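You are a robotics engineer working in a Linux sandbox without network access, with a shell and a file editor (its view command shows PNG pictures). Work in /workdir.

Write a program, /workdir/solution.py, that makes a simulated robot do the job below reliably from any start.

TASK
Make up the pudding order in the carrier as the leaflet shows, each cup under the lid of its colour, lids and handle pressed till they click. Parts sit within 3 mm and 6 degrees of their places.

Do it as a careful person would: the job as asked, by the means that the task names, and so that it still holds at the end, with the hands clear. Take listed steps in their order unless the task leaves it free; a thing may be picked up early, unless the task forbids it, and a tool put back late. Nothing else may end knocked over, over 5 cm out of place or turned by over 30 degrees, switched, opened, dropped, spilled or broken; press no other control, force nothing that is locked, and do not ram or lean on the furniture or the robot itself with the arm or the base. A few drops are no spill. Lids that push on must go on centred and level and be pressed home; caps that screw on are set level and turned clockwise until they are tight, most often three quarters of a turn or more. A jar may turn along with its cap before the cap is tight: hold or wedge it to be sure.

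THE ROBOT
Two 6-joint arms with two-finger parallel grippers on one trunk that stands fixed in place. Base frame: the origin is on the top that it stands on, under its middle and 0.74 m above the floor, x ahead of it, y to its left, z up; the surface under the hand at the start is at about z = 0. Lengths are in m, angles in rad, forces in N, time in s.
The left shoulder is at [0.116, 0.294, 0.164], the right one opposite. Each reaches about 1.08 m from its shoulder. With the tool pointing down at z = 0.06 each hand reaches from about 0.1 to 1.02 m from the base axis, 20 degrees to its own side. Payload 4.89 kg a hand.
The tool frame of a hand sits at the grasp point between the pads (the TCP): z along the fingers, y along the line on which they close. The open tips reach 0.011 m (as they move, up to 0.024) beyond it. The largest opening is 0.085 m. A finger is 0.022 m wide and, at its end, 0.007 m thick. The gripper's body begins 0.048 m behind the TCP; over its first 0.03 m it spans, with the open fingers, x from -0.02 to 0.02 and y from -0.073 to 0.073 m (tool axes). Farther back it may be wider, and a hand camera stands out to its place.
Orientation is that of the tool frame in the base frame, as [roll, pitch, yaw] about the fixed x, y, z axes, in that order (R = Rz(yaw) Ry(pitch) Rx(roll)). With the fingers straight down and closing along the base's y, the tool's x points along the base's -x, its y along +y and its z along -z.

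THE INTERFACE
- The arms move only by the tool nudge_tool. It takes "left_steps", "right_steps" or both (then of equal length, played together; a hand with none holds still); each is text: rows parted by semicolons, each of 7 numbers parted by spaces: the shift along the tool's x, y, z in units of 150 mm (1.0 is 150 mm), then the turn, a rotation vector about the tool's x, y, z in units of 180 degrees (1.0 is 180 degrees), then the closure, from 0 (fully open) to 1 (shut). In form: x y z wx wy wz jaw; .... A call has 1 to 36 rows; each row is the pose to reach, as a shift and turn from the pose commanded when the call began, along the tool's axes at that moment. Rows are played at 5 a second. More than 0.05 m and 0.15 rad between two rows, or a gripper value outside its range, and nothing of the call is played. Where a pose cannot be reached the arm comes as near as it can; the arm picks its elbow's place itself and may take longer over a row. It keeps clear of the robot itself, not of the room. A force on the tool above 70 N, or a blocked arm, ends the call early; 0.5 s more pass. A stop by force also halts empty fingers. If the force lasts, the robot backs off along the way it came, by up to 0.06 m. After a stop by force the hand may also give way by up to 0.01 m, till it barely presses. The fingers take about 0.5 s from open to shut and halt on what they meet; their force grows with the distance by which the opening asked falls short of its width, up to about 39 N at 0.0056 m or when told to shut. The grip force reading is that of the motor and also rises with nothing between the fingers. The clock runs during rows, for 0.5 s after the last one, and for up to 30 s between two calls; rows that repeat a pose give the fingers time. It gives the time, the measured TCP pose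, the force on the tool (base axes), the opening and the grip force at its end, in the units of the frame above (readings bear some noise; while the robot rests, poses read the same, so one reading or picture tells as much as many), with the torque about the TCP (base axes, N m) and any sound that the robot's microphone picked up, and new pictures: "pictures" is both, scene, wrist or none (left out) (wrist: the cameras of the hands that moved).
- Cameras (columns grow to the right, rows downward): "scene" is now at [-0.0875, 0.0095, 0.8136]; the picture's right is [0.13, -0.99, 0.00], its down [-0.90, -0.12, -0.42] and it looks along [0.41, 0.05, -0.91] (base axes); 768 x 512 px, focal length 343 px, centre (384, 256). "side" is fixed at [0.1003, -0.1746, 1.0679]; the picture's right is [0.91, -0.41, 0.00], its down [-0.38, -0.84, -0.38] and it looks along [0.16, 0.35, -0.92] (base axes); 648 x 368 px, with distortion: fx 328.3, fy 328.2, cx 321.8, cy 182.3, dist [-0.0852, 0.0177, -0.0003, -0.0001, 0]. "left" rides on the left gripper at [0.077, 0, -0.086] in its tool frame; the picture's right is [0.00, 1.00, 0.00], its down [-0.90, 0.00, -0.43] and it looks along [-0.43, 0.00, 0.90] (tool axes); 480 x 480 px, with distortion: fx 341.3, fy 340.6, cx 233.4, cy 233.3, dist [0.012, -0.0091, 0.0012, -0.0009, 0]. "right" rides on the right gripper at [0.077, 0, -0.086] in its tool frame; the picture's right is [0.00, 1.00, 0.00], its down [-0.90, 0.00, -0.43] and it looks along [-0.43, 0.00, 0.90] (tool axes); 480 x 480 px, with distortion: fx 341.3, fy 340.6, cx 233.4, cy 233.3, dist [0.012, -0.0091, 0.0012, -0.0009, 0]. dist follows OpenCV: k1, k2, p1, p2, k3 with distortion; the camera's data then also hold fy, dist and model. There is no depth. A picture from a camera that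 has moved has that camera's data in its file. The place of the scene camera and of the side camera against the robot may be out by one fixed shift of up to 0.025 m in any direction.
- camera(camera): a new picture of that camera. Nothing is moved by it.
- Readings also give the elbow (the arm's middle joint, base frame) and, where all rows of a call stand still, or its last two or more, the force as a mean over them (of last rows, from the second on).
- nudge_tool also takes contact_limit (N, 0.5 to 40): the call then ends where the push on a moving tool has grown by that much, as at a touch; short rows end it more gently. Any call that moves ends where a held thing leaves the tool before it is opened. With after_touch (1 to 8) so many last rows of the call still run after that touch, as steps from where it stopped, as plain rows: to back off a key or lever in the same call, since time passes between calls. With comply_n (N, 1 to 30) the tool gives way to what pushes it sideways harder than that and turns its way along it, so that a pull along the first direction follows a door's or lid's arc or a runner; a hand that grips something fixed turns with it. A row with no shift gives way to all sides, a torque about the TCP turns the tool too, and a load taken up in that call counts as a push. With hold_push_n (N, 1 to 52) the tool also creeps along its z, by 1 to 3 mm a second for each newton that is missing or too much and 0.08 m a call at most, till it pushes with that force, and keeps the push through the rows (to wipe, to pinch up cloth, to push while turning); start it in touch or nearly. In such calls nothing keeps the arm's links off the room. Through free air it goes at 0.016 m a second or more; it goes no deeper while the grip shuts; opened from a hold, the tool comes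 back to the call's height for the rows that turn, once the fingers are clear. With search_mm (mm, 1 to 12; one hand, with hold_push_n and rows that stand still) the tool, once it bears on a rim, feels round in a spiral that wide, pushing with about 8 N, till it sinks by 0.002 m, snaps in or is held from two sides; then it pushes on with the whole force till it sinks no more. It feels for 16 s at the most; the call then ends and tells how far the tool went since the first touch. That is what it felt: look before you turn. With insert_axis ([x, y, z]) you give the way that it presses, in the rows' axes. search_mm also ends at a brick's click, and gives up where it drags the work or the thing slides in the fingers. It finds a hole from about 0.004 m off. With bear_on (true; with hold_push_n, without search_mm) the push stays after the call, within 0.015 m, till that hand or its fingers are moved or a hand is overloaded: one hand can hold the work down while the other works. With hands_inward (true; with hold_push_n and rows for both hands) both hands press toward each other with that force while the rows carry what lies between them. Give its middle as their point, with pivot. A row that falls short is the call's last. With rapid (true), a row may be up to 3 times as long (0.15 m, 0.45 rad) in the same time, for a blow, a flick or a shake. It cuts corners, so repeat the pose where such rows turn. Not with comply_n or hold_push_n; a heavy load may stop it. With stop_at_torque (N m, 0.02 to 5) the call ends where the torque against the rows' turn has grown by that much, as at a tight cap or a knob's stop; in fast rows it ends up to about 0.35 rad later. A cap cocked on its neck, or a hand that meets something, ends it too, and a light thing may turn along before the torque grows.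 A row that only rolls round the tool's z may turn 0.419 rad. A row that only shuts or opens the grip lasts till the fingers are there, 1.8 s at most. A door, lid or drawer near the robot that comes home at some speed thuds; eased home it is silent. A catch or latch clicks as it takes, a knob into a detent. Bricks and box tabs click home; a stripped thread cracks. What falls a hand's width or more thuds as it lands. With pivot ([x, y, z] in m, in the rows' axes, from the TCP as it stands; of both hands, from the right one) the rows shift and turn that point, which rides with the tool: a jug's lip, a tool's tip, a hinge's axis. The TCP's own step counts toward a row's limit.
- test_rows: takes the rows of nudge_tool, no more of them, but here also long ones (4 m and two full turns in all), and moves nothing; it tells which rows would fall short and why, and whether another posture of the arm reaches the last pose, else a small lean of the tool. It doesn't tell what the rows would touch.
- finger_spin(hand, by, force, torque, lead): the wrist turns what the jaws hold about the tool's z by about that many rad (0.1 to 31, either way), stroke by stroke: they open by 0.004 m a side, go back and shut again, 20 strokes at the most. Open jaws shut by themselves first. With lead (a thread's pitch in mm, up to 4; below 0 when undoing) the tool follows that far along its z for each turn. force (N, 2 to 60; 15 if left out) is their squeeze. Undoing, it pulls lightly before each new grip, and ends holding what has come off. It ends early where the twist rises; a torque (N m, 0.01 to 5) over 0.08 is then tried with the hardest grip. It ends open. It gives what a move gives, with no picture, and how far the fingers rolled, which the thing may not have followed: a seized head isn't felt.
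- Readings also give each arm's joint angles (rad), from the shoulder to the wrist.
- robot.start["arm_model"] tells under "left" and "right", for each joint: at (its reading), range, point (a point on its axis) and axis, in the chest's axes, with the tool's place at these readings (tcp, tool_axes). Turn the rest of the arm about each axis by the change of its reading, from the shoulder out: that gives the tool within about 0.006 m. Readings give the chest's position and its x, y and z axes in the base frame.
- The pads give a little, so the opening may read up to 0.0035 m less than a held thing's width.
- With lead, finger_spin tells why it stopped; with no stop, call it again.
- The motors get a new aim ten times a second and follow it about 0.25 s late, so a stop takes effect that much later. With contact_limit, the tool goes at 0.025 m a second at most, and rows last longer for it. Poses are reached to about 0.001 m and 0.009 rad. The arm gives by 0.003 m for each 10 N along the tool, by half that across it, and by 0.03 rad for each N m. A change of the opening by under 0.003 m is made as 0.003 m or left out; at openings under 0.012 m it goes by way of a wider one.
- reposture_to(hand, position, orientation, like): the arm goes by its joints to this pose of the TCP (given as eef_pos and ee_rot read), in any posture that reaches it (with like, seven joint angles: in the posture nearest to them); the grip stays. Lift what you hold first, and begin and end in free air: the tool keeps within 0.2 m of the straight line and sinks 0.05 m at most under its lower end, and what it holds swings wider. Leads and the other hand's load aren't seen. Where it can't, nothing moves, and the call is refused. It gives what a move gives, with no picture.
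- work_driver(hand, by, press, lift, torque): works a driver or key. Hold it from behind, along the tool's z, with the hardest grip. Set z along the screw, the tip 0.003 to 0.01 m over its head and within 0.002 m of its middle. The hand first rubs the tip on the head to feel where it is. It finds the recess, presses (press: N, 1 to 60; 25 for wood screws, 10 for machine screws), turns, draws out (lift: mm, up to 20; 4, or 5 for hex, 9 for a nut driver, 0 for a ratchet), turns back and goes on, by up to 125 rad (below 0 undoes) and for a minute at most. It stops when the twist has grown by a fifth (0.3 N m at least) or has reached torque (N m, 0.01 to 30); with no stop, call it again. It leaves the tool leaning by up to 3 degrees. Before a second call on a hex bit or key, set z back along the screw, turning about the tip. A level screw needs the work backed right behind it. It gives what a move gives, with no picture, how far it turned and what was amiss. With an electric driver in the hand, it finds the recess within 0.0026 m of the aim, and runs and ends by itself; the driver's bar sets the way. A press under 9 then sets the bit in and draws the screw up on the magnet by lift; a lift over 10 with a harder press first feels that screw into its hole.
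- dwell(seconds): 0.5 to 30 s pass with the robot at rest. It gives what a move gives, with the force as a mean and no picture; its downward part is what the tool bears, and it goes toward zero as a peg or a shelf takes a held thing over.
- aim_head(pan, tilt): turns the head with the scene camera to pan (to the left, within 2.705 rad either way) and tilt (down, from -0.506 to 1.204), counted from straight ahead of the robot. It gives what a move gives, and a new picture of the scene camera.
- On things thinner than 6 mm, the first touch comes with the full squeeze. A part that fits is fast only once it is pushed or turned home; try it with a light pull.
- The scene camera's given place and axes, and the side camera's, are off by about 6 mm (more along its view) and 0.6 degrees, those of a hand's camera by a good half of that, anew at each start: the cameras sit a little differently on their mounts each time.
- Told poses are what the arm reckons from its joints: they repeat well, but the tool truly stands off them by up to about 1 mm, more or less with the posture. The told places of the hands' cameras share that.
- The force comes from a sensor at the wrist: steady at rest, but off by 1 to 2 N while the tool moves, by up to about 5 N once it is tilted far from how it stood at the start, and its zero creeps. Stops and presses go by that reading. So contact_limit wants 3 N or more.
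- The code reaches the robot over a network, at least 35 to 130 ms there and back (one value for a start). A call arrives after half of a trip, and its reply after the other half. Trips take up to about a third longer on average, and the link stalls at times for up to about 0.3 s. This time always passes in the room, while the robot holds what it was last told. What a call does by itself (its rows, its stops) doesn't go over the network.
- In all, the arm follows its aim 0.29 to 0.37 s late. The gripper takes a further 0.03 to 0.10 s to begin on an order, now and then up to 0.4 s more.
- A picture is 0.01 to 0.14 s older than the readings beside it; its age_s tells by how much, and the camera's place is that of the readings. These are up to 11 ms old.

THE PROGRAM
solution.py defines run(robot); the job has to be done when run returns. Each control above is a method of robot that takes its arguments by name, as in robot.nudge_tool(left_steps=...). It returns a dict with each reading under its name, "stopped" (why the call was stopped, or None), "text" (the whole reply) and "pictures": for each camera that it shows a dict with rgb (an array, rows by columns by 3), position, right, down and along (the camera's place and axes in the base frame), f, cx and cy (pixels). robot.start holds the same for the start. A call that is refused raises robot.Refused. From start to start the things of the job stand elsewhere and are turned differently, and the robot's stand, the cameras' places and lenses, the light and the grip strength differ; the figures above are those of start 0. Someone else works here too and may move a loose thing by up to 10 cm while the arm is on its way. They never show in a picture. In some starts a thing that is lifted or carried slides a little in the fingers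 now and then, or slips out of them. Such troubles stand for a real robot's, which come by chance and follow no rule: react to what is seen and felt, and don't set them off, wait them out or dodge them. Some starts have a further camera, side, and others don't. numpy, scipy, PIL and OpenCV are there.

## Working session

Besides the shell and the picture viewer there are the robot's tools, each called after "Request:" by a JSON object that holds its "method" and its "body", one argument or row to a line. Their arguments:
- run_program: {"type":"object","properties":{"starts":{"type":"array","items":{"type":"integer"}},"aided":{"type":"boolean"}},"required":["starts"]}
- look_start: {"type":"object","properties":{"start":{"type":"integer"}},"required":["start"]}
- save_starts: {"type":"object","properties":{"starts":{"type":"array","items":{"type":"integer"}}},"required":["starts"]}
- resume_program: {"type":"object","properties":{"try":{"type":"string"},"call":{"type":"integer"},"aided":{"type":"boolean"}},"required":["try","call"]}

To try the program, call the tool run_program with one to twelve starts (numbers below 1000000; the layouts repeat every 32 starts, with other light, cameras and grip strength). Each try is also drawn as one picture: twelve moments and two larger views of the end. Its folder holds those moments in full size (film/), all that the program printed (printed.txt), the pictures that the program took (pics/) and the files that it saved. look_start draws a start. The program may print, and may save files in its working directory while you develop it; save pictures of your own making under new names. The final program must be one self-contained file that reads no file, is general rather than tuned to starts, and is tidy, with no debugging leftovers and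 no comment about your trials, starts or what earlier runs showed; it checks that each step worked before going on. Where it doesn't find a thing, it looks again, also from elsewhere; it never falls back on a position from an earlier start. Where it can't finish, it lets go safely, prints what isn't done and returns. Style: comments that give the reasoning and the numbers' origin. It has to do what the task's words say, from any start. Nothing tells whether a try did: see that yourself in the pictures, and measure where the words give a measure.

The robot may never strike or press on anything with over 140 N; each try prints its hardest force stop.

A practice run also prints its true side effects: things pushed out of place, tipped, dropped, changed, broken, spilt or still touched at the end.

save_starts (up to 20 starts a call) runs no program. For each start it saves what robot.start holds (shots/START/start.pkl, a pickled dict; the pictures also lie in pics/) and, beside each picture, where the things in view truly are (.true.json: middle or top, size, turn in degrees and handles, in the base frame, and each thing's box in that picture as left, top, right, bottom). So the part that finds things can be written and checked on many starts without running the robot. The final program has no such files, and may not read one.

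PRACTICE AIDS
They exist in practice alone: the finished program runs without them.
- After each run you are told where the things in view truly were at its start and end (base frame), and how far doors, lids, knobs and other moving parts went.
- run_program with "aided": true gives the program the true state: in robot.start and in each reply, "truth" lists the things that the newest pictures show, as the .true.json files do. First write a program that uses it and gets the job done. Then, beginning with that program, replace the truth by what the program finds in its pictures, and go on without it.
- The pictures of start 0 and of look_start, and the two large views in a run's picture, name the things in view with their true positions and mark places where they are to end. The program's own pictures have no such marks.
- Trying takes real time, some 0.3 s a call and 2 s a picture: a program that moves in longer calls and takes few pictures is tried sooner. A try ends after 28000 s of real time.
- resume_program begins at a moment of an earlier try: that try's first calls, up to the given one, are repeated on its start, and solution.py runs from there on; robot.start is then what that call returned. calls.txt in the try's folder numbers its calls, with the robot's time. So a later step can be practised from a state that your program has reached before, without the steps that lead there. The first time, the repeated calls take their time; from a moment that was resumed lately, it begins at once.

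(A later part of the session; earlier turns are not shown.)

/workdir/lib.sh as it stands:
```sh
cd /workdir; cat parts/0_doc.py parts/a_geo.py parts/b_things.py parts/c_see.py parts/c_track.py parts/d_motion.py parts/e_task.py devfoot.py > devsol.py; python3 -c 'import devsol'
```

Request:
{"method": "run_program", "body": {
  "starts": [194,195,196,198,200,202,203,208,209,210,211],
  "aided": true
}}

```text
start 194: the program ran to its end; ended at 636 s after 319 calls; force stops 0; side effects: none; picture: runs/019_start194/film.png
truly, at the start (base frame, m): cup carrier middle [0.182, 0.102, 0.015], turned -10.0 degrees; mango pudding cup middle [0.245, 0.543, 0.03], turned 83.0 degrees; matcha pudding cup middle [0.432, 0.24, 0.03], turned -42.0 degrees; berry pudding cup middle [0.44, 0.089, 0.03], turned 84.0 degrees; cocoa pudding cup middle [0.061, 0.267, 0.03], turned -147.0 degrees; spoon pack middle [0.428, 0.365, 0.044], turned -115.0 degrees; yellow pudding lid middle [0.364, -0.157, 0.008], turned 110.0 degrees; green pudding lid middle [0.255, -0.06, 0.008], turned 90.0 degrees; pink pudding lid middle [0.217, -0.201, 0.008], turned -172.0 degrees; brown pudding lid middle [0.358, -0.004, 0.008], turned 164.0 degrees; carrier handle middle [0.249, -0.314, 0.011], turned -93.0 degrees; order leaflet middle [0.652, 0.088, 0.133], turned -93.0 degrees; handle holder middle [0.31, -0.265, 0.01], turned 90.0 degrees
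truly, at the end (base frame, m): cup carrier middle [0.181, 0.102, 0.015], turned -10.0 degrees; mango pudding cup middle [0.143, 0.156, 0.034], turned -30.0 degrees; matcha pudding cup middle [0.234, 0.14, 0.034], turned -36.0 degrees; berry pudding cup middle [0.127, 0.064, 0.034], turned -15.0 degrees; cocoa pudding cup middle [0.218, 0.049, 0.034], turned 99.0 degrees; spoon pack middle [0.167, 0.026, 0.048], turned 170.0 degrees; yellow pudding lid middle [0.143, 0.156, 0.068], turned -165.0 degrees; green pudding lid middle [0.234, 0.14, 0.068], turned 96.0 degrees; pink pudding lid middle [0.127, 0.064, 0.068], turned 121.0 degrees; brown pudding lid middle [0.218, 0.049, 0.068], turned 154.0 degrees; carrier handle middle [0.181, 0.102, 0.064], turned 170.0 degrees
The order is made up.

start 195: the program ran to its end; ended at 673 s after 326 calls; force stops 0; side effects: none; picture: runs/019_start195/film.png
truly, at the start (base frame, m): cup carrier middle [0.209, 0.149, 0.015], turned 73.0 degrees; mango pudding cup middle [0.407, 0.116, 0.03], turned -104.0 degrees; matcha pudding cup middle [0.198, 0.393, 0.03], turned -79.0 degrees; berry pudding cup middle [0.358, 0.338, 0.03], turned -18.0 degrees; cocoa pudding cup middle [0.463, 0.424, 0.03], turned -158.0 degrees; spoon pack middle [0.305, 0.439, 0.044], turned -95.0 degrees; yellow pudding lid middle [0.423, -0.169, 0.008], turned -154.0 degrees; green pudding lid middle [0.205, -0.054, 0.008], turned -5.0 degrees; pink pudding lid middle [0.209, -0.215, 0.008], turned 66.0 degrees; brown pudding lid middle [0.38, -0.043, 0.008], turned 66.0 degrees; carrier handle middle [0.128, -0.191, 0.012], turned 126.0 degrees; order leaflet middle [0.613, 0.142, 0.133], turned -90.0 degrees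; handle holder middle [0.31, -0.265, 0.01], turned 90.0 degrees
truly, at the end (base frame, m): cup carrier middle [0.209, 0.149, 0.015], turned 74.0 degrees; mango pudding cup middle [0.152, 0.118, 0.034], turned 146.0 degrees; matcha pudding cup middle [0.177, 0.206, 0.034], turned -130.0 degrees; berry pudding cup middle [0.24, 0.091, 0.034], turned -82.0 degrees; cocoa pudding cup middle [0.265, 0.181, 0.034], turned -167.0 degrees; spoon pack middle [0.282, 0.128, 0.048], turned 74.0 degrees; yellow pudding lid middle [0.152, 0.118, 0.068], turned 24.0 degrees; green pudding lid middle [0.177, 0.206, 0.068], turned 62.0 degrees; pink pudding lid middle [0.24, 0.091, 0.068], turned 63.0 degrees; brown pudding lid middle [0.265, 0.181, 0.068], turned 131.0 degrees; carrier handle middle [0.209, 0.149, 0.064], turned -106.0 degrees
The order is made up.

start 196: the program ran to its end; ended at 607 s after 297 calls; force stops 0; side effects: none; picture: runs/019_start196/film.png
truly, at the start (base frame, m): cup carrier middle [0.342, -0.065, 0.015], turned -98.0 degrees; mango pudding cup middle [0.11, 0.275, 0.03], turned -50.0 degrees; matcha pudding cup middle [0.43, 0.094, 0.03], turned -178.0 degrees; berry pudding cup middle [0.38, 0.228, 0.03], turned -53.0 degrees; cocoa pudding cup middle [0.275, 0.095, 0.03], turned -13.0 degrees; spoon pack middle [0.294, 0.285, 0.044], turned -88.0 degrees; yellow pudding lid middle [0.345, -0.268, 0.008], turned 59.0 degrees; green pudding lid middle [0.152, -0.177, 0.008], turned 154.0 degrees; pink pudding lid middle [0.452, -0.246, 0.008], turned 166.0 degrees; carrier handle middle [0.48, -0.462, 0.011], turned 109.0 degrees; order leaflet middle [0.627, -0.102, 0.133], turned -95.0 degrees;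 handle holder middle [0.31, -0.465, 0.01], turned 90.0 degrees
truly, at the end (base frame, m): cup carrier middle [0.343, -0.064, 0.015], turned -98.0 degrees; mango pudding cup middle [0.396, -0.024, 0.034], turned -83.0 degrees; matcha pudding cup middle [0.382, -0.117, 0.034], turned 154.0 degrees; berry pudding cup middle [0.304, -0.011, 0.034], turned 73.0 degrees; cocoa pudding cup middle [0.291, -0.102, 0.034], turned -93.0 degrees; spoon pack middle [0.267, -0.052, 0.048], turned -98.0 degrees; yellow pudding lid middle [0.396, -0.024, 0.068], turned 90.0 degrees; green pudding lid middle [0.382, -0.117, 0.068], turned 168.0 degrees; pink pudding lid middle [0.304, -0.011, 0.068], turned -96.0 degrees; brown pudding lid middle [0.291, -0.102, 0.068], turned -142.0 degrees; carrier handle middle [0.343, -0.064, 0.064], turned 81.0 degrees
The order is made up.

start 198: the program ran to its end; ended at 641 s after 319 calls; force stops 0; side effects: none; picture: runs/019_start198/film.png
truly, at the start (base frame, m): cup carrier middle [0.314, -0.003, 0.015], turned -90.0 degrees; mango pudding cup middle [0.143, 0.067, 0.03], turned 79.0 degrees; matcha pudding cup middle [0.326, 0.495, 0.03], turned -22.0 degrees; berry pudding cup middle [0.35, 0.227, 0.03], turned -3.0 degrees; cocoa pudding cup middle [0.419, 0.358, 0.03], turned -129.0 degrees; spoon pack middle [0.228, 0.364, 0.044], turned -68.0 degrees; yellow pudding lid middle [0.393, -0.22, 0.008], turned 39.0 degrees; green pudding lid middle [0.157, -0.135, 0.008], turned 106.0 degrees; pink pudding lid middle [0.103, -0.234, 0.008], turned -6.0 degrees; brown pudding lid middle [0.475, -0.001, 0.008], turned -93.0 degrees; carrier handle middle [0.219, -0.37, 0.011], turned -166.0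 degrees; order leaflet middle [0.646, -0.06, 0.133], turned -84.0 degrees; handle holder middle [0.31, -0.365, 0.01], turned 90.0 degrees
truly, at the end (base frame, m): cup carrier middle [0.314, -0.004, 0.015], turned -90.0 degrees; mango pudding cup middle [0.36, 0.043, 0.034], turned 51.0 degrees; matcha pudding cup middle [0.36, -0.051, 0.034], turned -118.0 degrees; berry pudding cup middle [0.268, 0.042, 0.034], turned 64.0 degrees; cocoa pudding cup middle [0.268, -0.049, 0.034], turned 95.0 degrees; spoon pack middle [0.236, -0.004, 0.048], turned -90.0 degrees; yellow pudding lid middle [0.36, 0.043, 0.068], turned 67.0 degrees; green pudding lid middle [0.36, -0.051, 0.068], turned 123.0 degrees; pink pudding lid middle [0.268, 0.042, 0.068], turned -174.0 degrees; brown pudding lid middle [0.268, -0.049, 0.068], turned -173.0 degrees; carrier handle middle [0.314, -0.004, 0.064], turned 90.0 degrees
The order is made up.

start 200: the program ran to its end; ended at 831 s after 402 calls; force stops 0; side effects: none; picture: runs/019_start200/film.png
truly, at the start (base frame, m): cup carrier middle [0.323, 0.101, 0.015], turned 83.0 degrees; mango pudding cup middle [0.42, 0.289, 0.03], turned -150.0 degrees; matcha pudding cup middle [0.323, 0.282, 0.03], turned -11.0 degrees; berry pudding cup middle [0.226, 0.294, 0.03], turned -144.0 degrees; cocoa pudding cup middle [0.203, 0.405, 0.03], turned 4.0 degrees; spoon pack middle [0.268, 0.472, 0.044], turned -128.0 degrees; yellow pudding lid middle [0.363, -0.182, 0.008], turned 95.0 degrees; green pudding lid middle [0.217, -0.104, 0.008], turned 141.0 degrees; pink pudding lid middle [0.476, -0.142, 0.008], turned 174.0 degrees; brown pudding lid middle [0.405, -0.053, 0.008], turned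 89.0 degrees; carrier handle middle [0.454, -0.302, 0.011], turned -68.0 degrees; order leaflet middle [0.612, 0.164, 0.133], turned -86.0 degrees; handle holder middle [0.31, -0.265, 0.01], turned 90.0 degrees
truly, at the end (base frame, m): cup carrier middle [0.324, 0.101, 0.015], turned 83.0 degrees; mango pudding cup middle [0.273, 0.06, 0.034], turned 86.0 degrees; matcha pudding cup middle [0.283, 0.152, 0.034], turned 58.0 degrees; berry pudding cup middle [0.365, 0.05, 0.034], turned 64.0 degrees; cocoa pudding cup middle [0.375, 0.142, 0.034], turned -86.0 degrees; spoon pack middle [0.401, 0.092, 0.048], turned 83.0 degrees; yellow pudding lid middle [0.273, 0.06, 0.068], turned 94.0 degrees; green pudding lid middle [0.283, 0.152, 0.068], turned -149.0 degrees; pink pudding lid middle [0.365, 0.05, 0.068], turned 122.0 degrees; brown pudding lid middle [0.375, 0.142, 0.068], turned 94.0 degrees; carrier handle middle [0.324, 0.101, 0.064], turned -96.0 degrees
The order is made up.

start 202: the program ran to its end; ended at 597 s after 305 calls; force stops 0; side effects: none; picture: runs/019_start202/film.png
truly, at the start (base frame, m): cup carrier middle [0.212, -0.041, 0.015], turned 12.0 degrees; mango pudding cup middle [0.37, 0.397, 0.03], turned -7.0 degrees; matcha pudding cup middle [0.286, 0.128, 0.03], turned -73.0 degrees; berry pudding cup middle [0.086, 0.238, 0.03], turned 38.0 degrees; cocoa pudding cup middle [0.45, 0.096, 0.03], turned 27.0 degrees; spoon pack middle [0.385, 0.274, 0.044], turned -88.0 degrees; yellow pudding lid middle [0.291, -0.342, 0.008], turned 177.0 degrees; green pudding lid middle [0.127, -0.255, 0.008], turned -18.0 degrees; pink pudding lid middle [0.412, -0.158, 0.008], turned -115.0 degrees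; brown pudding lid middle [0.389, -0.024, 0.008], turned 13.0 degrees; carrier handle middle [0.393, -0.284, 0.011], turned 180.0 degrees; order leaflet middle [0.627, -0.129, 0.133], turned -96.0 degrees; handle holder middle [0.31, -0.465, 0.01], turned 90.0 degrees
truly, at the end (base frame, m): cup carrier middle [0.214, -0.042, 0.015], turned 12.0 degrees; mango pudding cup middle [0.159, -0.006, 0.034], turned 140.0 degrees; matcha pudding cup middle [0.249, 0.013, 0.034], turned -75.0 degrees; berry pudding cup middle [0.179, -0.096, 0.034], turned -140.0 degrees; cocoa pudding cup middle [0.268, -0.076, 0.034], turned 10.0 degrees; spoon pack middle [0.23, -0.116, 0.048], turned -167.0 degrees; yellow pudding lid middle [0.159, -0.006, 0.068], turned 48.0 degrees; green pudding lid middle [0.249, 0.013, 0.068], turned 94.0 degrees; pink pudding lid middle [0.179, -0.096, 0.068], turned 177.0 degrees; brown pudding lid middle [0.268, -0.076, 0.068], turned 11.0 degrees; carrier handle middle [0.214, -0.042, 0.064], turned 12.0 degrees
The order is made up.

start 203: the program ran to its end; ended at 860 s after 422 calls; force stops 0; side effects: none; picture: runs/019_start203/film.png
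truly, at the start (base frame, m): cup carrier middle [0.283, 0.136, 0.015], turned -93.0 degrees; mango pudding cup middle [0.239, 0.463, 0.03], turned 150.0 degrees; matcha pudding cup middle [0.425, 0.398, 0.03], turned -70.0 degrees; berry pudding cup middle [0.439, 0.283, 0.03], turned 7.0 degrees; cocoa pudding cup middle [0.291, 0.331, 0.03], turned 42.0 degrees; spoon pack middle [0.308, 0.513, 0.044], turned -111.0 degrees; yellow pudding lid middle [0.453, -0.061, 0.008], turned 122.0 degrees; green pudding lid middle [0.259, -0.074, 0.008], turned -86.0 degrees; pink pudding lid middle [0.085, -0.165, 0.008], turned 140.0 degrees; brown pudding lid middle [0.35, -0.104, 0.008], turned 82.0 degrees; carrier handle middle [0.196, -0.324, 0.011], turned -106.0 degrees; order leaflet middle [0.621, 0.232, 0.133], turned -85.0 degrees; handle holder middle [0.31, -0.265, 0.01], turned 90.0 degrees
truly, at the end (base frame, m): cup carrier middle [0.284, 0.137, 0.015], turned -93.0 degrees; mango pudding cup middle [0.333, 0.181, 0.034], turned -149.0 degrees; matcha pudding cup middle [0.327, 0.089, 0.034], turned -131.0 degrees; berry pudding cup middle [0.24, 0.186, 0.034], turned 123.0 degrees; cocoa pudding cup middle [0.236, 0.093, 0.034], turned 142.0 degrees; spoon pack middle [0.207, 0.141, 0.048], turned 87.0 degrees; yellow pudding lid middle [0.333, 0.181, 0.068], turned 131.0 degrees; green pudding lid middle [0.327, 0.089, 0.068], turned -68.0 degrees; pink pudding lid middle [0.24, 0.186, 0.068], turned -126.0 degrees; brown pudding lid middle [0.236, 0.093, 0.068], turned 7.0 degrees; carrier handle middle [0.284, 0.137, 0.064], turned 87.0 degrees
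The order is made up.

start 208: the program ran to its end; ended at 633 s after 316 calls; force stops 0; side effects: none; picture: runs/019_start208/film.png
truly, at the start (base frame, m): cup carrier middle [0.347, 0.076, 0.015], turned -80.0 degrees; mango pudding cup middle [0.418, 0.255, 0.03], turned -128.0 degrees; matcha pudding cup middle [0.322, 0.56, 0.03], turned -46.0 degrees; berry pudding cup middle [0.208, 0.27, 0.03], turned -50.0 degrees; cocoa pudding cup middle [0.317, 0.362, 0.03], turned -7.0 degrees; spoon pack middle [0.31, 0.461, 0.044], turned -100.0 degrees; yellow pudding lid middle [0.358, -0.22, 0.008], turned 177.0 degrees; green pudding lid middle [0.156, 0.069, 0.008], turned -172.0 degrees; pink pudding lid middle [0.42, -0.363, 0.008], turned 142.0 degrees; brown pudding lid middle [0.255, -0.114, 0.008], turned -37.0 degrees; carrier handle middle [0.037, -0.136, 0.011], turned -83.0 degrees; order leaflet middle [0.637, 0.101, 0.133], turned -98.0 degrees; handle holder middle [0.31, -0.315, 0.01], turned 90.0 degrees
truly, at the end (base frame, m): cup carrier middle [0.347, 0.078, 0.015], turned -80.0 degrees; mango pudding cup middle [0.385, 0.131, 0.034], turned -86.0 degrees; matcha pudding cup middle [0.4, 0.04, 0.034], turned -138.0 degrees; berry pudding cup middle [0.294, 0.116, 0.034], turned 17.0 degrees; cocoa pudding cup middle [0.31, 0.026, 0.034], turned 174.0 degrees; spoon pack middle [0.271, 0.065, 0.048], turned 100.0 degrees; yellow pudding lid middle [0.385, 0.131, 0.068], turned -141.0 degrees; green pudding lid middle [0.4, 0.04, 0.068], turned -161.0 degrees; pink pudding lid middle [0.294, 0.116, 0.068], turned -72.0 degrees; brown pudding lid middle [0.31, 0.026, 0.068], turned -102.0 degrees;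 carrier handle middle [0.347, 0.078, 0.064], turned -80.0 degrees
The order is made up.

start 209: the program ran to its end; ended at 692 s after 347 calls; force stops 0; side effects: none; picture: runs/019_start209/film.png
truly, at the start (base frame, m): cup carrier middle [0.396, -0.013, 0.015], turned 86.0 degrees; mango pudding cup middle [0.222, 0.185, 0.03], turned 59.0 degrees; matcha pudding cup middle [0.467, 0.275, 0.03], turned -106.0 degrees; berry pudding cup middle [0.325, 0.184, 0.03], turned 98.0 degrees; cocoa pudding cup middle [0.206, 0.36, 0.03], turned -66.0 degrees; spoon pack middle [0.178, 0.259, 0.044], turned -89.0 degrees; yellow pudding lid middle [0.441, -0.214, 0.008], turned -35.0 degrees; green pudding lid middle [0.167, -0.099, 0.008], turned 166.0 degrees; pink pudding lid middle [0.266, -0.213, 0.008], turned -160.0 degrees; brown pudding lid middle [0.187, 0.059, 0.008], turned -17.0 degrees; carrier handle middle [0.189, -0.253, 0.013], turned 115.0 degrees; order leaflet middle [0.633, 0.0, 0.133], turned -97.0 degrees; handle holder middle [0.31, -0.365, 0.01], turned 90.0 degrees
truly, at the end (base frame, m): cup carrier middle [0.397, -0.013, 0.015], turned 86.0 degrees; mango pudding cup middle [0.348, -0.054, 0.034], turned -129.0 degrees; matcha pudding cup middle [0.354, 0.037, 0.034], turned 17.0 degrees; berry pudding cup middle [0.439, -0.062, 0.034], turned 63.0 degrees; cocoa pudding cup middle [0.445, 0.03, 0.034], turned -145.0 degrees; spoon pack middle [0.473, -0.018, 0.048], turned -94.0 degrees; yellow pudding lid middle [0.348, -0.054, 0.068], turned -163.0 degrees; green pudding lid middle [0.354, 0.037, 0.068], turned -130.0 degrees; pink pudding lid middle [0.439, -0.062, 0.068], turned 142.0 degrees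; brown pudding lid middle [0.445, 0.03, 0.068], turned -38.0 degrees; carrier handle middle [0.397, -0.013, 0.064], turned 86.0 degrees
The order is made up.

start 210: the program ran to its end; ended at 606 s after 300 calls; force stops 0; side effects: none; picture: runs/019_start210/film.png
truly, at the start (base frame, m): cup carrier middle [0.297, 0.144, 0.015], turned 93.0 degrees; mango pudding cup middle [0.496, 0.445, 0.03], turned -131.0 degrees; matcha pudding cup middle [0.231, 0.301, 0.03], turned 62.0 degrees; berry pudding cup middle [0.341, 0.363, 0.03], turned -143.0 degrees; cocoa pudding cup middle [0.457, 0.312, 0.03], turned -180.0 degrees; spoon pack middle [0.395, 0.479, 0.044], turned -98.0 degrees; yellow pudding lid middle [0.456, -0.12, 0.008], turned 81.0 degrees; green pudding lid middle [0.356, -0.081, 0.008], turned 84.0 degrees; pink pudding lid middle [0.113, 0.031, 0.008], turned -61.0 degrees; brown pudding lid middle [0.196, -0.07, 0.008], turned 94.0 degrees; carrier handle middle [0.305, -0.362, 0.011], turned 67.0 degrees; order leaflet middle [0.646, 0.024, 0.133], turned -85.0 degrees; handle holder middle [0.31, -0.265, 0.01], turned 90.0 degrees
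truly, at the end (base frame, m): cup carrier middle [0.298, 0.144, 0.015], turned 93.0 degrees; mango pudding cup middle [0.255, 0.096, 0.034], turned 98.0 degrees; matcha pudding cup middle [0.25, 0.187, 0.034], turned 114.0 degrees; berry pudding cup middle [0.347, 0.1, 0.034], turned 129.0 degrees; cocoa pudding cup middle [0.342, 0.191, 0.034], turned -132.0 degrees; spoon pack middle [0.375, 0.148, 0.048], turned -86.0 degrees; yellow pudding lid middle [0.255, 0.096, 0.068], turned -86.0 degrees; green pudding lid middle [0.25, 0.187, 0.068], turned 173.0 degrees; pink pudding lid middle [0.347, 0.1, 0.068], turned -70.0 degrees; brown pudding lid middle [0.342, 0.191, 0.068], turned -172.0 degrees; carrier handle middle [0.298, 0.144, 0.064], turned -86.0 degrees
The order is made up.

start 211: the program ran to its end; ended at 625 s after 313 calls; force stops 0; side effects: none; picture: runs/019_start211/film.png
truly, at the start (base frame, m): cup carrier middle [0.331, -0.002, 0.015], turned 9.0 degrees; mango pudding cup middle [0.121, 0.071, 0.03], turned 165.0 degrees; matcha pudding cup middle [0.224, 0.393, 0.03], turned 80.0 degrees; berry pudding cup middle [0.432, 0.198, 0.03], turned -18.0 degrees; cocoa pudding cup middle [0.267, 0.174, 0.03], turned -87.0 degrees; spoon pack middle [0.313, 0.305, 0.044], turned -109.0 degrees; green pudding lid middle [0.273, -0.186, 0.008], turned 85.0 degrees; pink pudding lid middle [0.095, -0.132, 0.008], turned -174.0 degrees; brown pudding lid middle [0.421, -0.253, 0.008], turned 28.0 degrees; carrier handle middle [0.474, -0.428, 0.011], turned 139.0 degrees; order leaflet middle [0.644, -0.052, 0.133], turned -96.0 degrees; handle holder middle [0.31, -0.365, 0.01], turned 90.0 degrees
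truly, at the end (base frame, m): cup carrier middle [0.332, -0.002, 0.015], turned 9.0 degrees; mango pudding cup middle [0.279, 0.037, 0.034], turned -160.0 degrees; matcha pudding cup middle [0.37, 0.051, 0.034], turned 23.0 degrees; berry pudding cup middle [0.294, -0.055, 0.034], turned -118.0 degrees; cocoa pudding cup middle [0.385, -0.039, 0.034], turned -94.0 degrees; spoon pack middle [0.344, -0.078, 0.048], turned -171.0 degrees; yellow pudding lid middle [0.279, 0.037, 0.068], turned -77.0 degrees; green pudding lid middle [0.37, 0.051, 0.068], turned 118.0 degrees; pink pudding lid middle [0.294, -0.055, 0.068], turned 163.0 degrees; brown pudding lid middle [0.385, -0.039, 0.068], turned 2.0 degrees; carrier handle middle [0.332, -0.002, 0.064], turned -171.0 degrees
The order is made up.
```

```bash
cd /workdir; for r in runs/019_*; do echo $r; cut -c1-130 $r/notes.txt | grep -v "held thing left\|made up"; done
```

```text
runs/019_start194
runs/019_start195
runs/019_start196
runs/019_start198
runs/019_start200
Trying again: the pink cup is not where it was.
Trying again: the yellow lid slipped out of the right hand.
Trying again: the green lid slipped out of the right hand.
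runs/019_start202
runs/019_start203
Trying again: the yellow cup is not where it was.
Trying again: the brown cup slipped out of the right hand.
Trying again: the pink lid slipped out of the left hand.
runs/019_start208
runs/019_start209
Trying again: the spoons is not where it was.
runs/019_start210
runs/019_start211
```

```bash
cd /workdir && ls && cat dev.sh devs.sh final.sh && cat sab.py && wc -l parts/*
```

```text
aided.sh
an4.py
bel.py
cal
cs.py
cs2.py
dbg.py
dev.sh
devfoot.py
devs.sh
devsol.py
e1.py
e2.py
e3.py
e4.py
ex.py
ex2.py
explib.py
fake.py
fake2.py
fall.sh
fd.py
final.sh
fuzz.py
fuzz.sh
fz.py
g.py
gap.py
gaps.py
held.pkl
jl.py
kin0.py
lay.py
layouts.json
lg.py
lib.sh
m.py
mkcal.py
mkheld.py
mklay.py
mo.py
mont.py
mont2.py
notes.txt
off.py
old
p.sh
parts
ped.py
ph.py
pics
ren.py
root.py
rp.py
runs
sab.py
sh.py
shots
sl.py
solution.py
start0
stub.py
stub_eyes.py
t1.py
t10.py
t11.py
t11.sh
t12.py
t13.py
t14.py
t15.py
t16.py
t16.sh
t16s.py
t16v.py
t2.py
t3.py
t4.py
t5.py
t6.py
t7.py
t8.py
t9.py
t9.sh
t9s.py
tr.py
v
cd /workdir; sh lib.sh; cp devsol.py solution.py
cd /workdir; sh lib.sh; cat devsol.py sab.py > solution.py; python3 -c 'import solution'
cd /workdir; sh lib.sh; cat parts/0_doc.py parts/a_geo.py parts/b_things.py parts/c_see.py parts/c_track.py parts/d_motion.py parts/e_task.py | python3 -c "
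import sys,re
s=sys.stdin.read()
s=s.replace('    def log(self, *a): pass\n\n','')
s=re.sub(r' *self\.(log\(.*\)|fits = fits)\n','',s)
open('solution.py','w').write(s)"; python3 -c 'import solution'; grep -n 'self\.log\|self\.fits' solution.py; wc -l solution.py

# ---- development saboteur ----
SAB=dict(drop=dict(cup=.12,lid=.2,spoons=.6,handle=.6),bias=.7,carrier=.06,flip=.08)
_rng=None;_plan={}
_g=_Proxy.__getattr__
def _getattr(s,name):
    f=_g(s,name)
    if name!='nudge_tool': return f
    def g(**kw):
        key=next(k for k in kw if k.endswith('_steps'));arm=s.job.rig.arms[HANDS.index(key[:-6])];rows=[r.split() for r in kw[key].split(';')]
        if arm.load and len(kw)==1 and len(rows)>7 and _plan.get('drop') is not None:
            _plan['drop']-=len(rows)
            if _plan['drop']<0:
                k=min(max(len(rows)+_plan['drop'],5),28);_plan['drop']=None;c=float(rows[0][6]);op=f'{max(c-.3,0):.4f}'
                rows=rows[:k]+[rows[min(k+j,len(rows)-1)][:6]+[op] for j in range(3)];rows+=[rows[-1][:6]+[f'{c:.5f}']]*4
                kw[key]=';'.join(' '.join(r) for r in rows);print('SAB drop',arm.load.name,'call',s.n+1)
        return f(**kw)
    return g
_Proxy.__getattr__=_getattr
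_place=Job.place;_done=set()
def _place2(self,part):
    global _rng
    if _rng is None: _rng=np.random.default_rng(int(self.rig.robot.start['pictures']['scene']['rgb'].sum()))
    _plan.clear()
    if part.name not in _done:
        _done.add(part.name)
        if _rng.random()<SAB['drop'][part.kind]: _plan['drop']=int(_rng.uniform(3,70 if part.kind=='handle' else 32))
        if not part.colour and _rng.random()<SAB['bias']: _plan['bias']=_rng.uniform(.004,.007)*np.array([_rng.choice((-1,1)),_rng.uniform(-.5,.5),0])
        if _rng.random()<SAB['carrier']: _plan['carrier']=1
        if _rng.random()<SAB['flip']*(part.kind!='handle'): _plan['flip']=1
    _place(self,part)
Job.place=_place2
_seat=Job.seat
def _seat2(self,arm,part):
    if _plan.pop('flip',0):
        _plan['drop']=None
        for sp in ((.3,0),(.3,-.2*arm.kinematics.side),(.4,-.3*arm.kinematics.side),(.3,.2),(.3,-.3)):
            free=min(t.distance(np.array([[*sp,0]]))[0] for t in self.world.known() if t is not part)
            for yaw in _rng.permutation(12)*PI/6:
                goal=shift(*sp,.13)@downward(yaw,{'lid':1.75}.get(part.kind,1.2))
                if free>.06 and self.plan.make_room(arm,[(goal,goal,(part.kind,part.grip))],arm.width,part):
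                    arm.travel(goal);print('SAB flip',part.name,'call',self.rig.robot.n);o=arm.opening;arm.jaws(arm.width+.02);arm.jaws(o)
    if 'bias' in _plan: b=_plan.pop('bias');part.grip=shift(*b)@part.grip;print('SAB bias',part.name,b)
    if _plan.pop('carrier',0):
        c=self.world.carrier;a=_rng.uniform(0,7);c.pose=shift(.07*np.cos(a),.07*np.sin(a))@c.pose@turn('z',.2);self.world.follow_carrier();print('SAB carrier')
    _seat(self,arm,part)
Job.seat=_seat2
    8 parts/0_doc.py
  197 parts/a_geo.py
  137 parts/b_things.py
  234 parts/c_see.py
  357 parts/c_track.py
  301 parts/d_motion.py
  664 parts/e_task.py
 1898 total
```

```bash
cd /workdir && sh final.sh && sed -n 1,345p solution.py
```

```text
1893 solution.py
"""Makes up the pudding order: four cups, their lids, the spoon pack and the handle go into the carrier.

The cameras of the hands find every thing by its colour and measure it by laying its outline on
the edges in the pictures. Each part is looked at again just before it is gripped and just
before it goes in, is lowered by feel, and counts as done only when it has clicked or is seen
in its place. After any setback the hands clear away, the table is surveyed anew and the step is
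tried again. Lengths are in m, angles in rad, forces in N.
"""
import contextlib
import itertools
from collections import namedtuple

import cv2
import numpy as np
from scipy import ndimage
from scipy.spatial.transform import Rotation

PI = np.pi
HANDS = ("left", "right")


# ----------------------------------------------------------------------------
# Poses: 4 x 4 matrices, singly or in stacks
# ----------------------------------------------------------------------------

def shift(x=0.0, y=0.0, z=0.0):
    x, y, z = np.broadcast_arrays(x, y, z)
    pose = np.tile(np.eye(4), x.shape + (1, 1))
    pose[..., :3, 3] = np.stack([x, y, z], -1)
    return pose


def turn(axis, angle):
    i, j = {"x": (1, 2), "y": (2, 0), "z": (0, 1)}[axis]
    pose = np.tile(np.eye(4), np.shape(angle) + (1, 1))
    pose[..., i, i] = pose[..., j, j] = np.cos(angle)
    pose[..., j, i] = np.sin(angle)
    pose[..., i, j] = -np.sin(angle)
    return pose


def from_vector(vector):
    """The pose of a shift (first three numbers) and a rotation vector (last three)."""
    pose = shift(*vector[:3])
    pose[:3, :3] = Rotation.from_rotvec(vector[3:]).as_matrix()
    return pose


def to_vector(pose):
    return np.concatenate([pose[..., :3, 3], Rotation.from_matrix(pose[..., :3, :3]).as_rotvec()], -1)


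def inverse(pose):
    return np.linalg.inv(pose)


def apply(pose, points):
    return points @ np.swapaxes(pose[..., :3, :3], -1, -2) + pose[..., None, :3, 3]


def norm(vectors):
    return np.sqrt(np.sum(np.square(vectors), -1))


def unit(vectors):
    return vectors / np.maximum(norm(vectors), 1e-12)[..., None]


def wrap(angle, period=2 * PI):
    return (angle + period / 2) % period - period / 2


def heading(pose):
    return np.arctan2(pose[..., 1, 0], pose[..., 0, 0])


def slant(pose):
    """The angle between a thing's own z axis and the vertical."""
    return np.arccos(np.clip(pose[..., 2, 2], -1, 1))


def downward(yaw=0.0, lean=0.0):
    """Fingers down. At yaw 0 the camera is on the robot's side; a positive lean raises it."""
    return turn("z", yaw) @ turn("y", PI + np.asarray(lean))


def grid(*axes):
    """Every combination of the values, one to a row."""
    return np.stack(np.meshgrid(*axes, indexing="ij"), -1).reshape(-1, len(axes))


def segment_distance(points, start, end):
    along = end - start
    share = np.sum((points - start) * along, -1) / np.maximum(np.sum(along * along, -1), 1e-12)
    return norm(points - start - np.clip(share, 0, 1)[..., None] * along)


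# ----------------------------------------------------------------------------
# The robot's shape and kinematics
# ----------------------------------------------------------------------------

# Link lengths as robot.start["arm_model"] gives them: upper arm, forearm, the wrist's offset
# to the side, the link between the wrist's axes, and from there to the grasp point.
UPPER_ARM, FOREARM, WRIST_SIDE, WRIST_LINK, TOOL_LENGTH = 0.425, 0.392, 0.134, 0.1, 0.242
FULL_OPENING = 0.085
MIRROR = np.diag([1.0, -1.0, 1.0, 1.0])

# A hand's camera in the tool frame, and the middle of the part of its view that no finger hides.
CAMERA_PLACE, CLEAR_SIGHT = np.array([0.077, 0.0, -0.086]), np.array([-0.26, 0.0, 0.966])

# The post of the head as capsules (start, end, radius): foot, plate and pole.
HEAD_POST = [(np.array(start), np.array(end), radius) for start, end, radius in (
    ((0.0, 0.0, 0.0), (0.0, 0.0, 0.08), 0.047),
    ((0.045, 0.0, 0.125), (-0.09, 0.0, 0.125), 0.03),
    ((-0.01, 0.0, 0.13), (-0.12, 0.0, 0.8), 0.025))]


def tip_reach(opening):
    """How far the tips stand beyond the grasp point: they swing on a 57 mm link."""
    return np.sqrt(0.057 ** 2 - (opening / 2 - 0.0055) ** 2) - 0.0325


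def hand_balls(opening):
    """The gripper as balls (x, y, z, radius) in the tool frame, measured from side views."""
    inner, tip = opening / 2, tip_reach(opening)
    knuckle = np.array([0.0, 0.06, -0.072 - 0.3 * opening])
    joint = np.array([0.0, inner + 0.017, tip - 0.051])
    finger = [(x, inner + out, tip, 0.0) for x in (-0.011, 0.011) for out in (0.0, 0.007)]
    finger += [(x, inner + 0.0035, tip - 0.004, 0.004) for x in (-0.007, 0.0, 0.007)]
    finger += [(x, inner + 0.0065, tip - back, 0.0065)
               for x in (-0.005, 0.005) for back in (0.012, 0.022, 0.032)]
    finger += [(*(joint + share * (knuckle - joint)), 0.013) for share in (0, 0.33, 0.67, 1)]
    finger += [(0.0, inner / 2 + 0.013, tip / 2 - 0.06, 0.018), (0.0, 0.022, -0.075, 0.024)]
    finger = np.array(finger)
    body = [(0, 0, -0.115, 0.041), (0, 0, -0.145, 0.041),
            (0.083, 0, -0.099, 0.021), (0.055, 0, -0.112, 0.013),      # camera and its stalk
            (-0.042, 0, -0.097, 0.023), (-0.042, 0, -0.112, 0.023)]    # box at the back
    return np.vstack([finger, finger * [1, -1, 1, 1], body])


# Which of those balls make convex pieces: each finger's end and its links; body, camera and box.
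FINGER_PIECES = [slice(0, 14), slice(13, 19), slice(19, 33), slice(32, 38)]
BODY_PIECES = [slice(38, 40), slice(40, 42), slice(42, 44)]


class Kinematics:
    """One arm in its usual posture: elbow up, wrist outward. The left mirrors the right."""

    def __init__(self, start, hand):
        model = start["arm_model"][hand]
        self.shoulder = np.array(start["chest position"]) + model["point"][0]
        self.limits = np.delete(np.array(model["range"]), 2, 0)
        self.side = 1.0 if hand == "right" else -1.0

    def solve(self, tool):
        """Joint angles for tool poses, and each pose's distance (rad) from the joints' ends."""
        local = shift(*-self.shoulder) @ tool
        if self.side < 0:
            local = MIRROR @ local @ MIRROR
        wrist = local[..., :3, 3] - TOOL_LENGTH * local[..., :3, 2]
        out = np.sqrt(np.maximum(wrist[..., 0] ** 2 + wrist[..., 1] ** 2 - WRIST_SIDE ** 2, 1e-9))
        swing = wrap(np.arctan2(wrist[..., 1], wrist[..., 0]) - np.arctan2(WRIST_SIDE, out))
        rest = turn("z", -swing) @ local @ turn("y", PI)
        pitch = np.arctan2(rest[..., 0, 2], rest[..., 2, 2])
        sideways = np.arcsin(np.clip(-rest[..., 1, 2], -1, 1))
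        roll = -np.arctan2(rest[..., 1, 0], rest[..., 1, 1])
        ahead = out - WRIST_LINK * np.cos(pitch)
        up = wrist[..., 2] + WRIST_LINK * np.sin(pitch)
        elbow = np.arccos(np.clip((ahead ** 2 + up ** 2 - UPPER_ARM ** 2 - FOREARM ** 2)
                                  / (2 * UPPER_ARM * FOREARM), -1, 1))
        lift = np.arctan2(ahead, up) - np.arctan2(FOREARM * np.sin(elbow),
                                                  UPPER_ARM + FOREARM * np.cos(elbow))
        joints = np.stack([swing, lift, elbow, lift + elbow - pitch, PI / 2 - sideways, roll], -1)
        slack = np.minimum(joints - self.limits[:, 0], self.limits[:, 1] - joints).min(-1)
        # The singular postures count as ends too: wrist stretched, wrist over the base, arm straight.
        slack = np.minimum.reduce([slack, 1.25 - np.abs(sideways), 4 * (out - 0.05), elbow - 0.2])
        return joints, slack

    def links(self, joints):
        """Capsules (start, end, radius) from the pedestal out to the flange."""
        swing, lift, elbow, bend, twist, _ = np.moveaxis(joints, -1, 0)
        zero = np.zeros_like(swing)
        forward = np.stack([np.cos(swing), self.side * np.sin(swing), zero], -1)
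        inward = np.stack([-np.sin(swing), self.side * np.cos(swing), zero], -1)
        up = np.stack([zero, zero, zero + 1], -1)

        def direction(angle):
            return np.sin(angle)[..., None] * forward + np.cos(angle)[..., None] * up

        pitch = lift + elbow - bend
        base = self.shoulder + 0 * up
        at_elbow = base + UPPER_ARM * direction(lift)
        at_wrist = at_elbow + FOREARM * direction(lift + elbow)
        first = at_wrist + WRIST_SIDE * inward
        second = first + WRIST_LINK * direction(pitch + PI / 2)
        along = np.cos(twist)[..., None] * inward - np.sin(twist)[..., None] * direction(pitch)
        return [(base - 0.164 * up, base - 0.1 * up, 0.075),
                (base - 0.1 * up, base + 0.02 * up, 0.06),
                (base + 0.04 * inward, base + 0.158 * inward, 0.06),
                (base + 0.138 * inward, at_elbow + 0.138 * inward, 0.05),
                (at_elbow + 0.027 * inward, at_elbow + 0.147 * inward, 0.058),
                (at_elbow + 0.007 * inward, at_wrist + 0.007 * inward, 0.04),
                (at_wrist - 0.013 * inward, first, 0.042),
                (first - 0.1 * (second - first), second, 0.042),
                (second - 0.02 * along, second + 0.08 * along, 0.042)]


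# ----------------------------------------------------------------------------
# The things of the job. Each one's frame has its origin under its middle when it stands upright.
# Sizes are measured in rectified close-ups and between the jaws.
# ----------------------------------------------------------------------------

# The carrier has its x along the labelled front, and -y toward it.
CARRIER_HALF, CARRIER_TOP, CARRIER_FLOOR = 0.092, 0.03, 0.004
WELL_PITCH, WELL_RADIUS, SOCKET_RADIUS = 0.046, 0.0277, 0.014
SLOT_Y, SLOT_HALF = -0.077, 0.0115
LID_SEAT = 0.06              # a lid that has clicked reaches 4 mm down over the cup's rim
LEAFLET_LEAN = 0.52          # its sheet leans back by 30 degrees from its front edge

# The leaflet's steps 2 to 5 in their order, with the wells that its view from above gives them.
WELLS = {"yellow": (-1, 1), "green": (1, 1), "pink": (-1, -1), "brown": (1, -1)}

# Solids as rounded prisms: half width in x and in y, corner radius, bottom, top.
SOLIDS = {
    "carrier": [(CARRIER_HALF, CARRIER_HALF, 0.009, 0.0, CARRIER_TOP)],
    "cup": [(0.031, 0.031, 0.031, 0.045, 0.06), (0.028, 0.028, 0.028, 0.022, 0.045),
            (0.025, 0.025, 0.025, 0.0, 0.022)],
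    "lid": [(0.034, 0.034, 0.034, 0.0, 0.006), (0.027, 0.027, 0.027, 0.006, 0.016)],
    "spoons": [(0.0095, 0.0095, 0.001, 0.0, 0.055), (0.0088, 0.007, 0.001, 0.055, 0.088)],
    "handle": [(0.012, 0.012, 0.012, 0.0, 0.032), (0.007, 0.007, 0.007, 0.032, 0.104),
               (0.04, 0.008, 0.002, 0.104, 0.12)],
    "holder": [(0.03, 0.03, 0.03, 0.0, 0.003), (0.017, 0.017, 0.017, 0.0, 0.02)],
    "leaflet": [(0.21, 0.0965, 0.001, 0.0, 0.265)],
}

# The ways in which a thing can rest on the table, the right way up first. Lying, the cup and
# the handle are propped by their wider end.
RESTS = {kind: [np.eye(4)] for kind in SOLIDS}
RESTS["cup"] += [shift(0, 0, 0.0228) @ turn("x", 1.44), shift(0, 0, 0.06) @ turn("x", PI)]
RESTS["lid"] += [shift(0, 0, 0.016) @ turn("x", PI)]
RESTS["spoons"] += [shift(0, 0, 0.0095) @ turn("x", PI / 2) @ turn("z", spin) for spin in (0, PI / 2)]
RESTS["handle"] += [shift(0, 0, 0.013) @ turn("x", 1.61)]


def ring(radius, height, count):
    angle = np.arange(count) * 2 * PI / count
    return np.stack([radius * np.cos(angle), radius * np.sin(angle), np.full(count, height)], -1)


def with_radius(points, radius):
    return np.hstack([points, np.full((len(points), 1), radius)])


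# What a carried thing takes up, as balls.
CARRIED = {
    "cup": with_radius(np.vstack([ring(0.014, 0.01, 8), ring(0.021, 0.05, 8)]), 0.012),
    "lid": with_radius(ring(0.027, 0.007, 12), 0.008),
    "spoons": with_radius(np.linspace((0, 0, 0.01), (0, 0, 0.08), 5), 0.013),
    "handle": with_radius(np.vstack([np.linspace((0, 0, 0.01), (0, 0, 0.1), 6),
                                     np.linspace((-0.032, 0, 0.112), (0.032, 0, 0.112), 4)]), 0.012),
}


class Thing:
    def __init__(self, kind, colour=None, seat=None):
        self.kind, self.colour = kind, colour
        self.name = f"{colour} {kind}" if colour else kind.replace("spoons", "spoon pack")
        self.seat = seat         # where it belongs, in the carrier's frame
        self.pose = None         # in the base frame; None while its place is not known
        self.grip = None         # in the tool frame while it is held
        self.seated = False
        self.last_place = None   # where to begin looking once it is lost
        self.middle = np.array([0, 0, max(solid[4] for solid in SOLIDS[kind]) / 2])
        # The turns about its own axis that leave it the same.
        count = {"cup": 24, "lid": 24, "holder": 24, "spoons": 2, "handle": 2}.get(kind, 1)
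        self.spins = turn("z", np.arange(count) * 2 * PI / count)
        self.round = count > 2

    @property
    def place(self):
        """Where its middle is."""
        return apply(self.pose, self.middle[None])[0]

    def apart(self, pose):
        """How far its foot or its top, whichever is farther, would be from here at another pose."""
        ends = np.array([(0, 0, 0), 2 * self.middle])
        return norm(apply(pose, ends) - apply(self.pose, ends)).max()

    def lose(self):
        if self.pose is not None:
            self.last_place = self.place
        self.pose, self.grip, self.seated = None, None, False

    def distance(self, points):
        """Signed distance of points from the thing's surface."""
        x, y, z = np.moveaxis(apply(inverse(self.pose), points), -1, 0)
        nearest = np.inf
        for half_x, half_y, corner, bottom, top in SOLIDS[self.kind]:
            dx, dy = np.abs(x) - half_x + corner, np.abs(y) - half_y + corner
            side = (np.hypot(np.maximum(dx, 0), np.maximum(dy, 0))
                    + np.minimum(np.maximum(dx, dy), 0) - corner)
            end = np.maximum(bottom - z, z - top)
            nearest = np.minimum(nearest, np.hypot(np.maximum(side, 0), np.maximum(end, 0))
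                                 + np.minimum(np.maximum(side, end), 0))
        if self.kind == "leaflet":
            front = SOLIDS["leaflet"][0][1]
            nearest = np.maximum(nearest, z * np.sin(LEAFLET_LEAN) - (y + front) * np.cos(LEAFLET_LEAN))
        return nearest


class World:
    """What the robot believes about the table."""

    def __init__(self):
        self.carrier, self.leaflet, self.holder = Thing("carrier"), Thing("leaflet"), Thing("holder")
        wells = {colour: np.multiply(well, WELL_PITCH) for colour, well in WELLS.items()}
        self.cups = {colour: Thing("cup", colour, shift(*at, CARRIER_FLOOR)) for colour, at in wells.items()}
        self.lids = {colour: Thing("lid", colour, shift(*at, LID_SEAT)) for colour, at in wells.items()}
        self.spoons = Thing("spoons", seat=shift(0, SLOT_Y, CARRIER_FLOOR))
        self.handle = Thing("handle", seat=shift(0, 0, CARRIER_FLOOR))
        self.parts = [*self.cups.values(), *self.lids.values(), self.spoons, self.handle]
        self.things = [self.leaflet, self.carrier, *self.parts, self.holder]

    def seat_of(self, part):
        return self.carrier.pose @ part.seat

    def offset(self, part):
        """How a part stands against its place: the shift of its middle and a rotation vector."""
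        middle = shift(*part.middle)
        errors = to_vector(inverse(self.seat_of(part) @ middle) @ part.pose @ part.spins @ middle)
        error = errors[norm(errors[:, 3:]).argmin()]
        error[5] *= not part.round
        return error

    def follow_carrier(self):
        """What sits in the carrier goes where the carrier goes."""
        for part in self.parts:
            if part.seated:
                part.pose = None if self.carrier.pose is None else self.seat_of(part)

    def known(self):
        return [thing for thing in self.things if thing.pose is not None]


# ----------------------------------------------------------------------------
```

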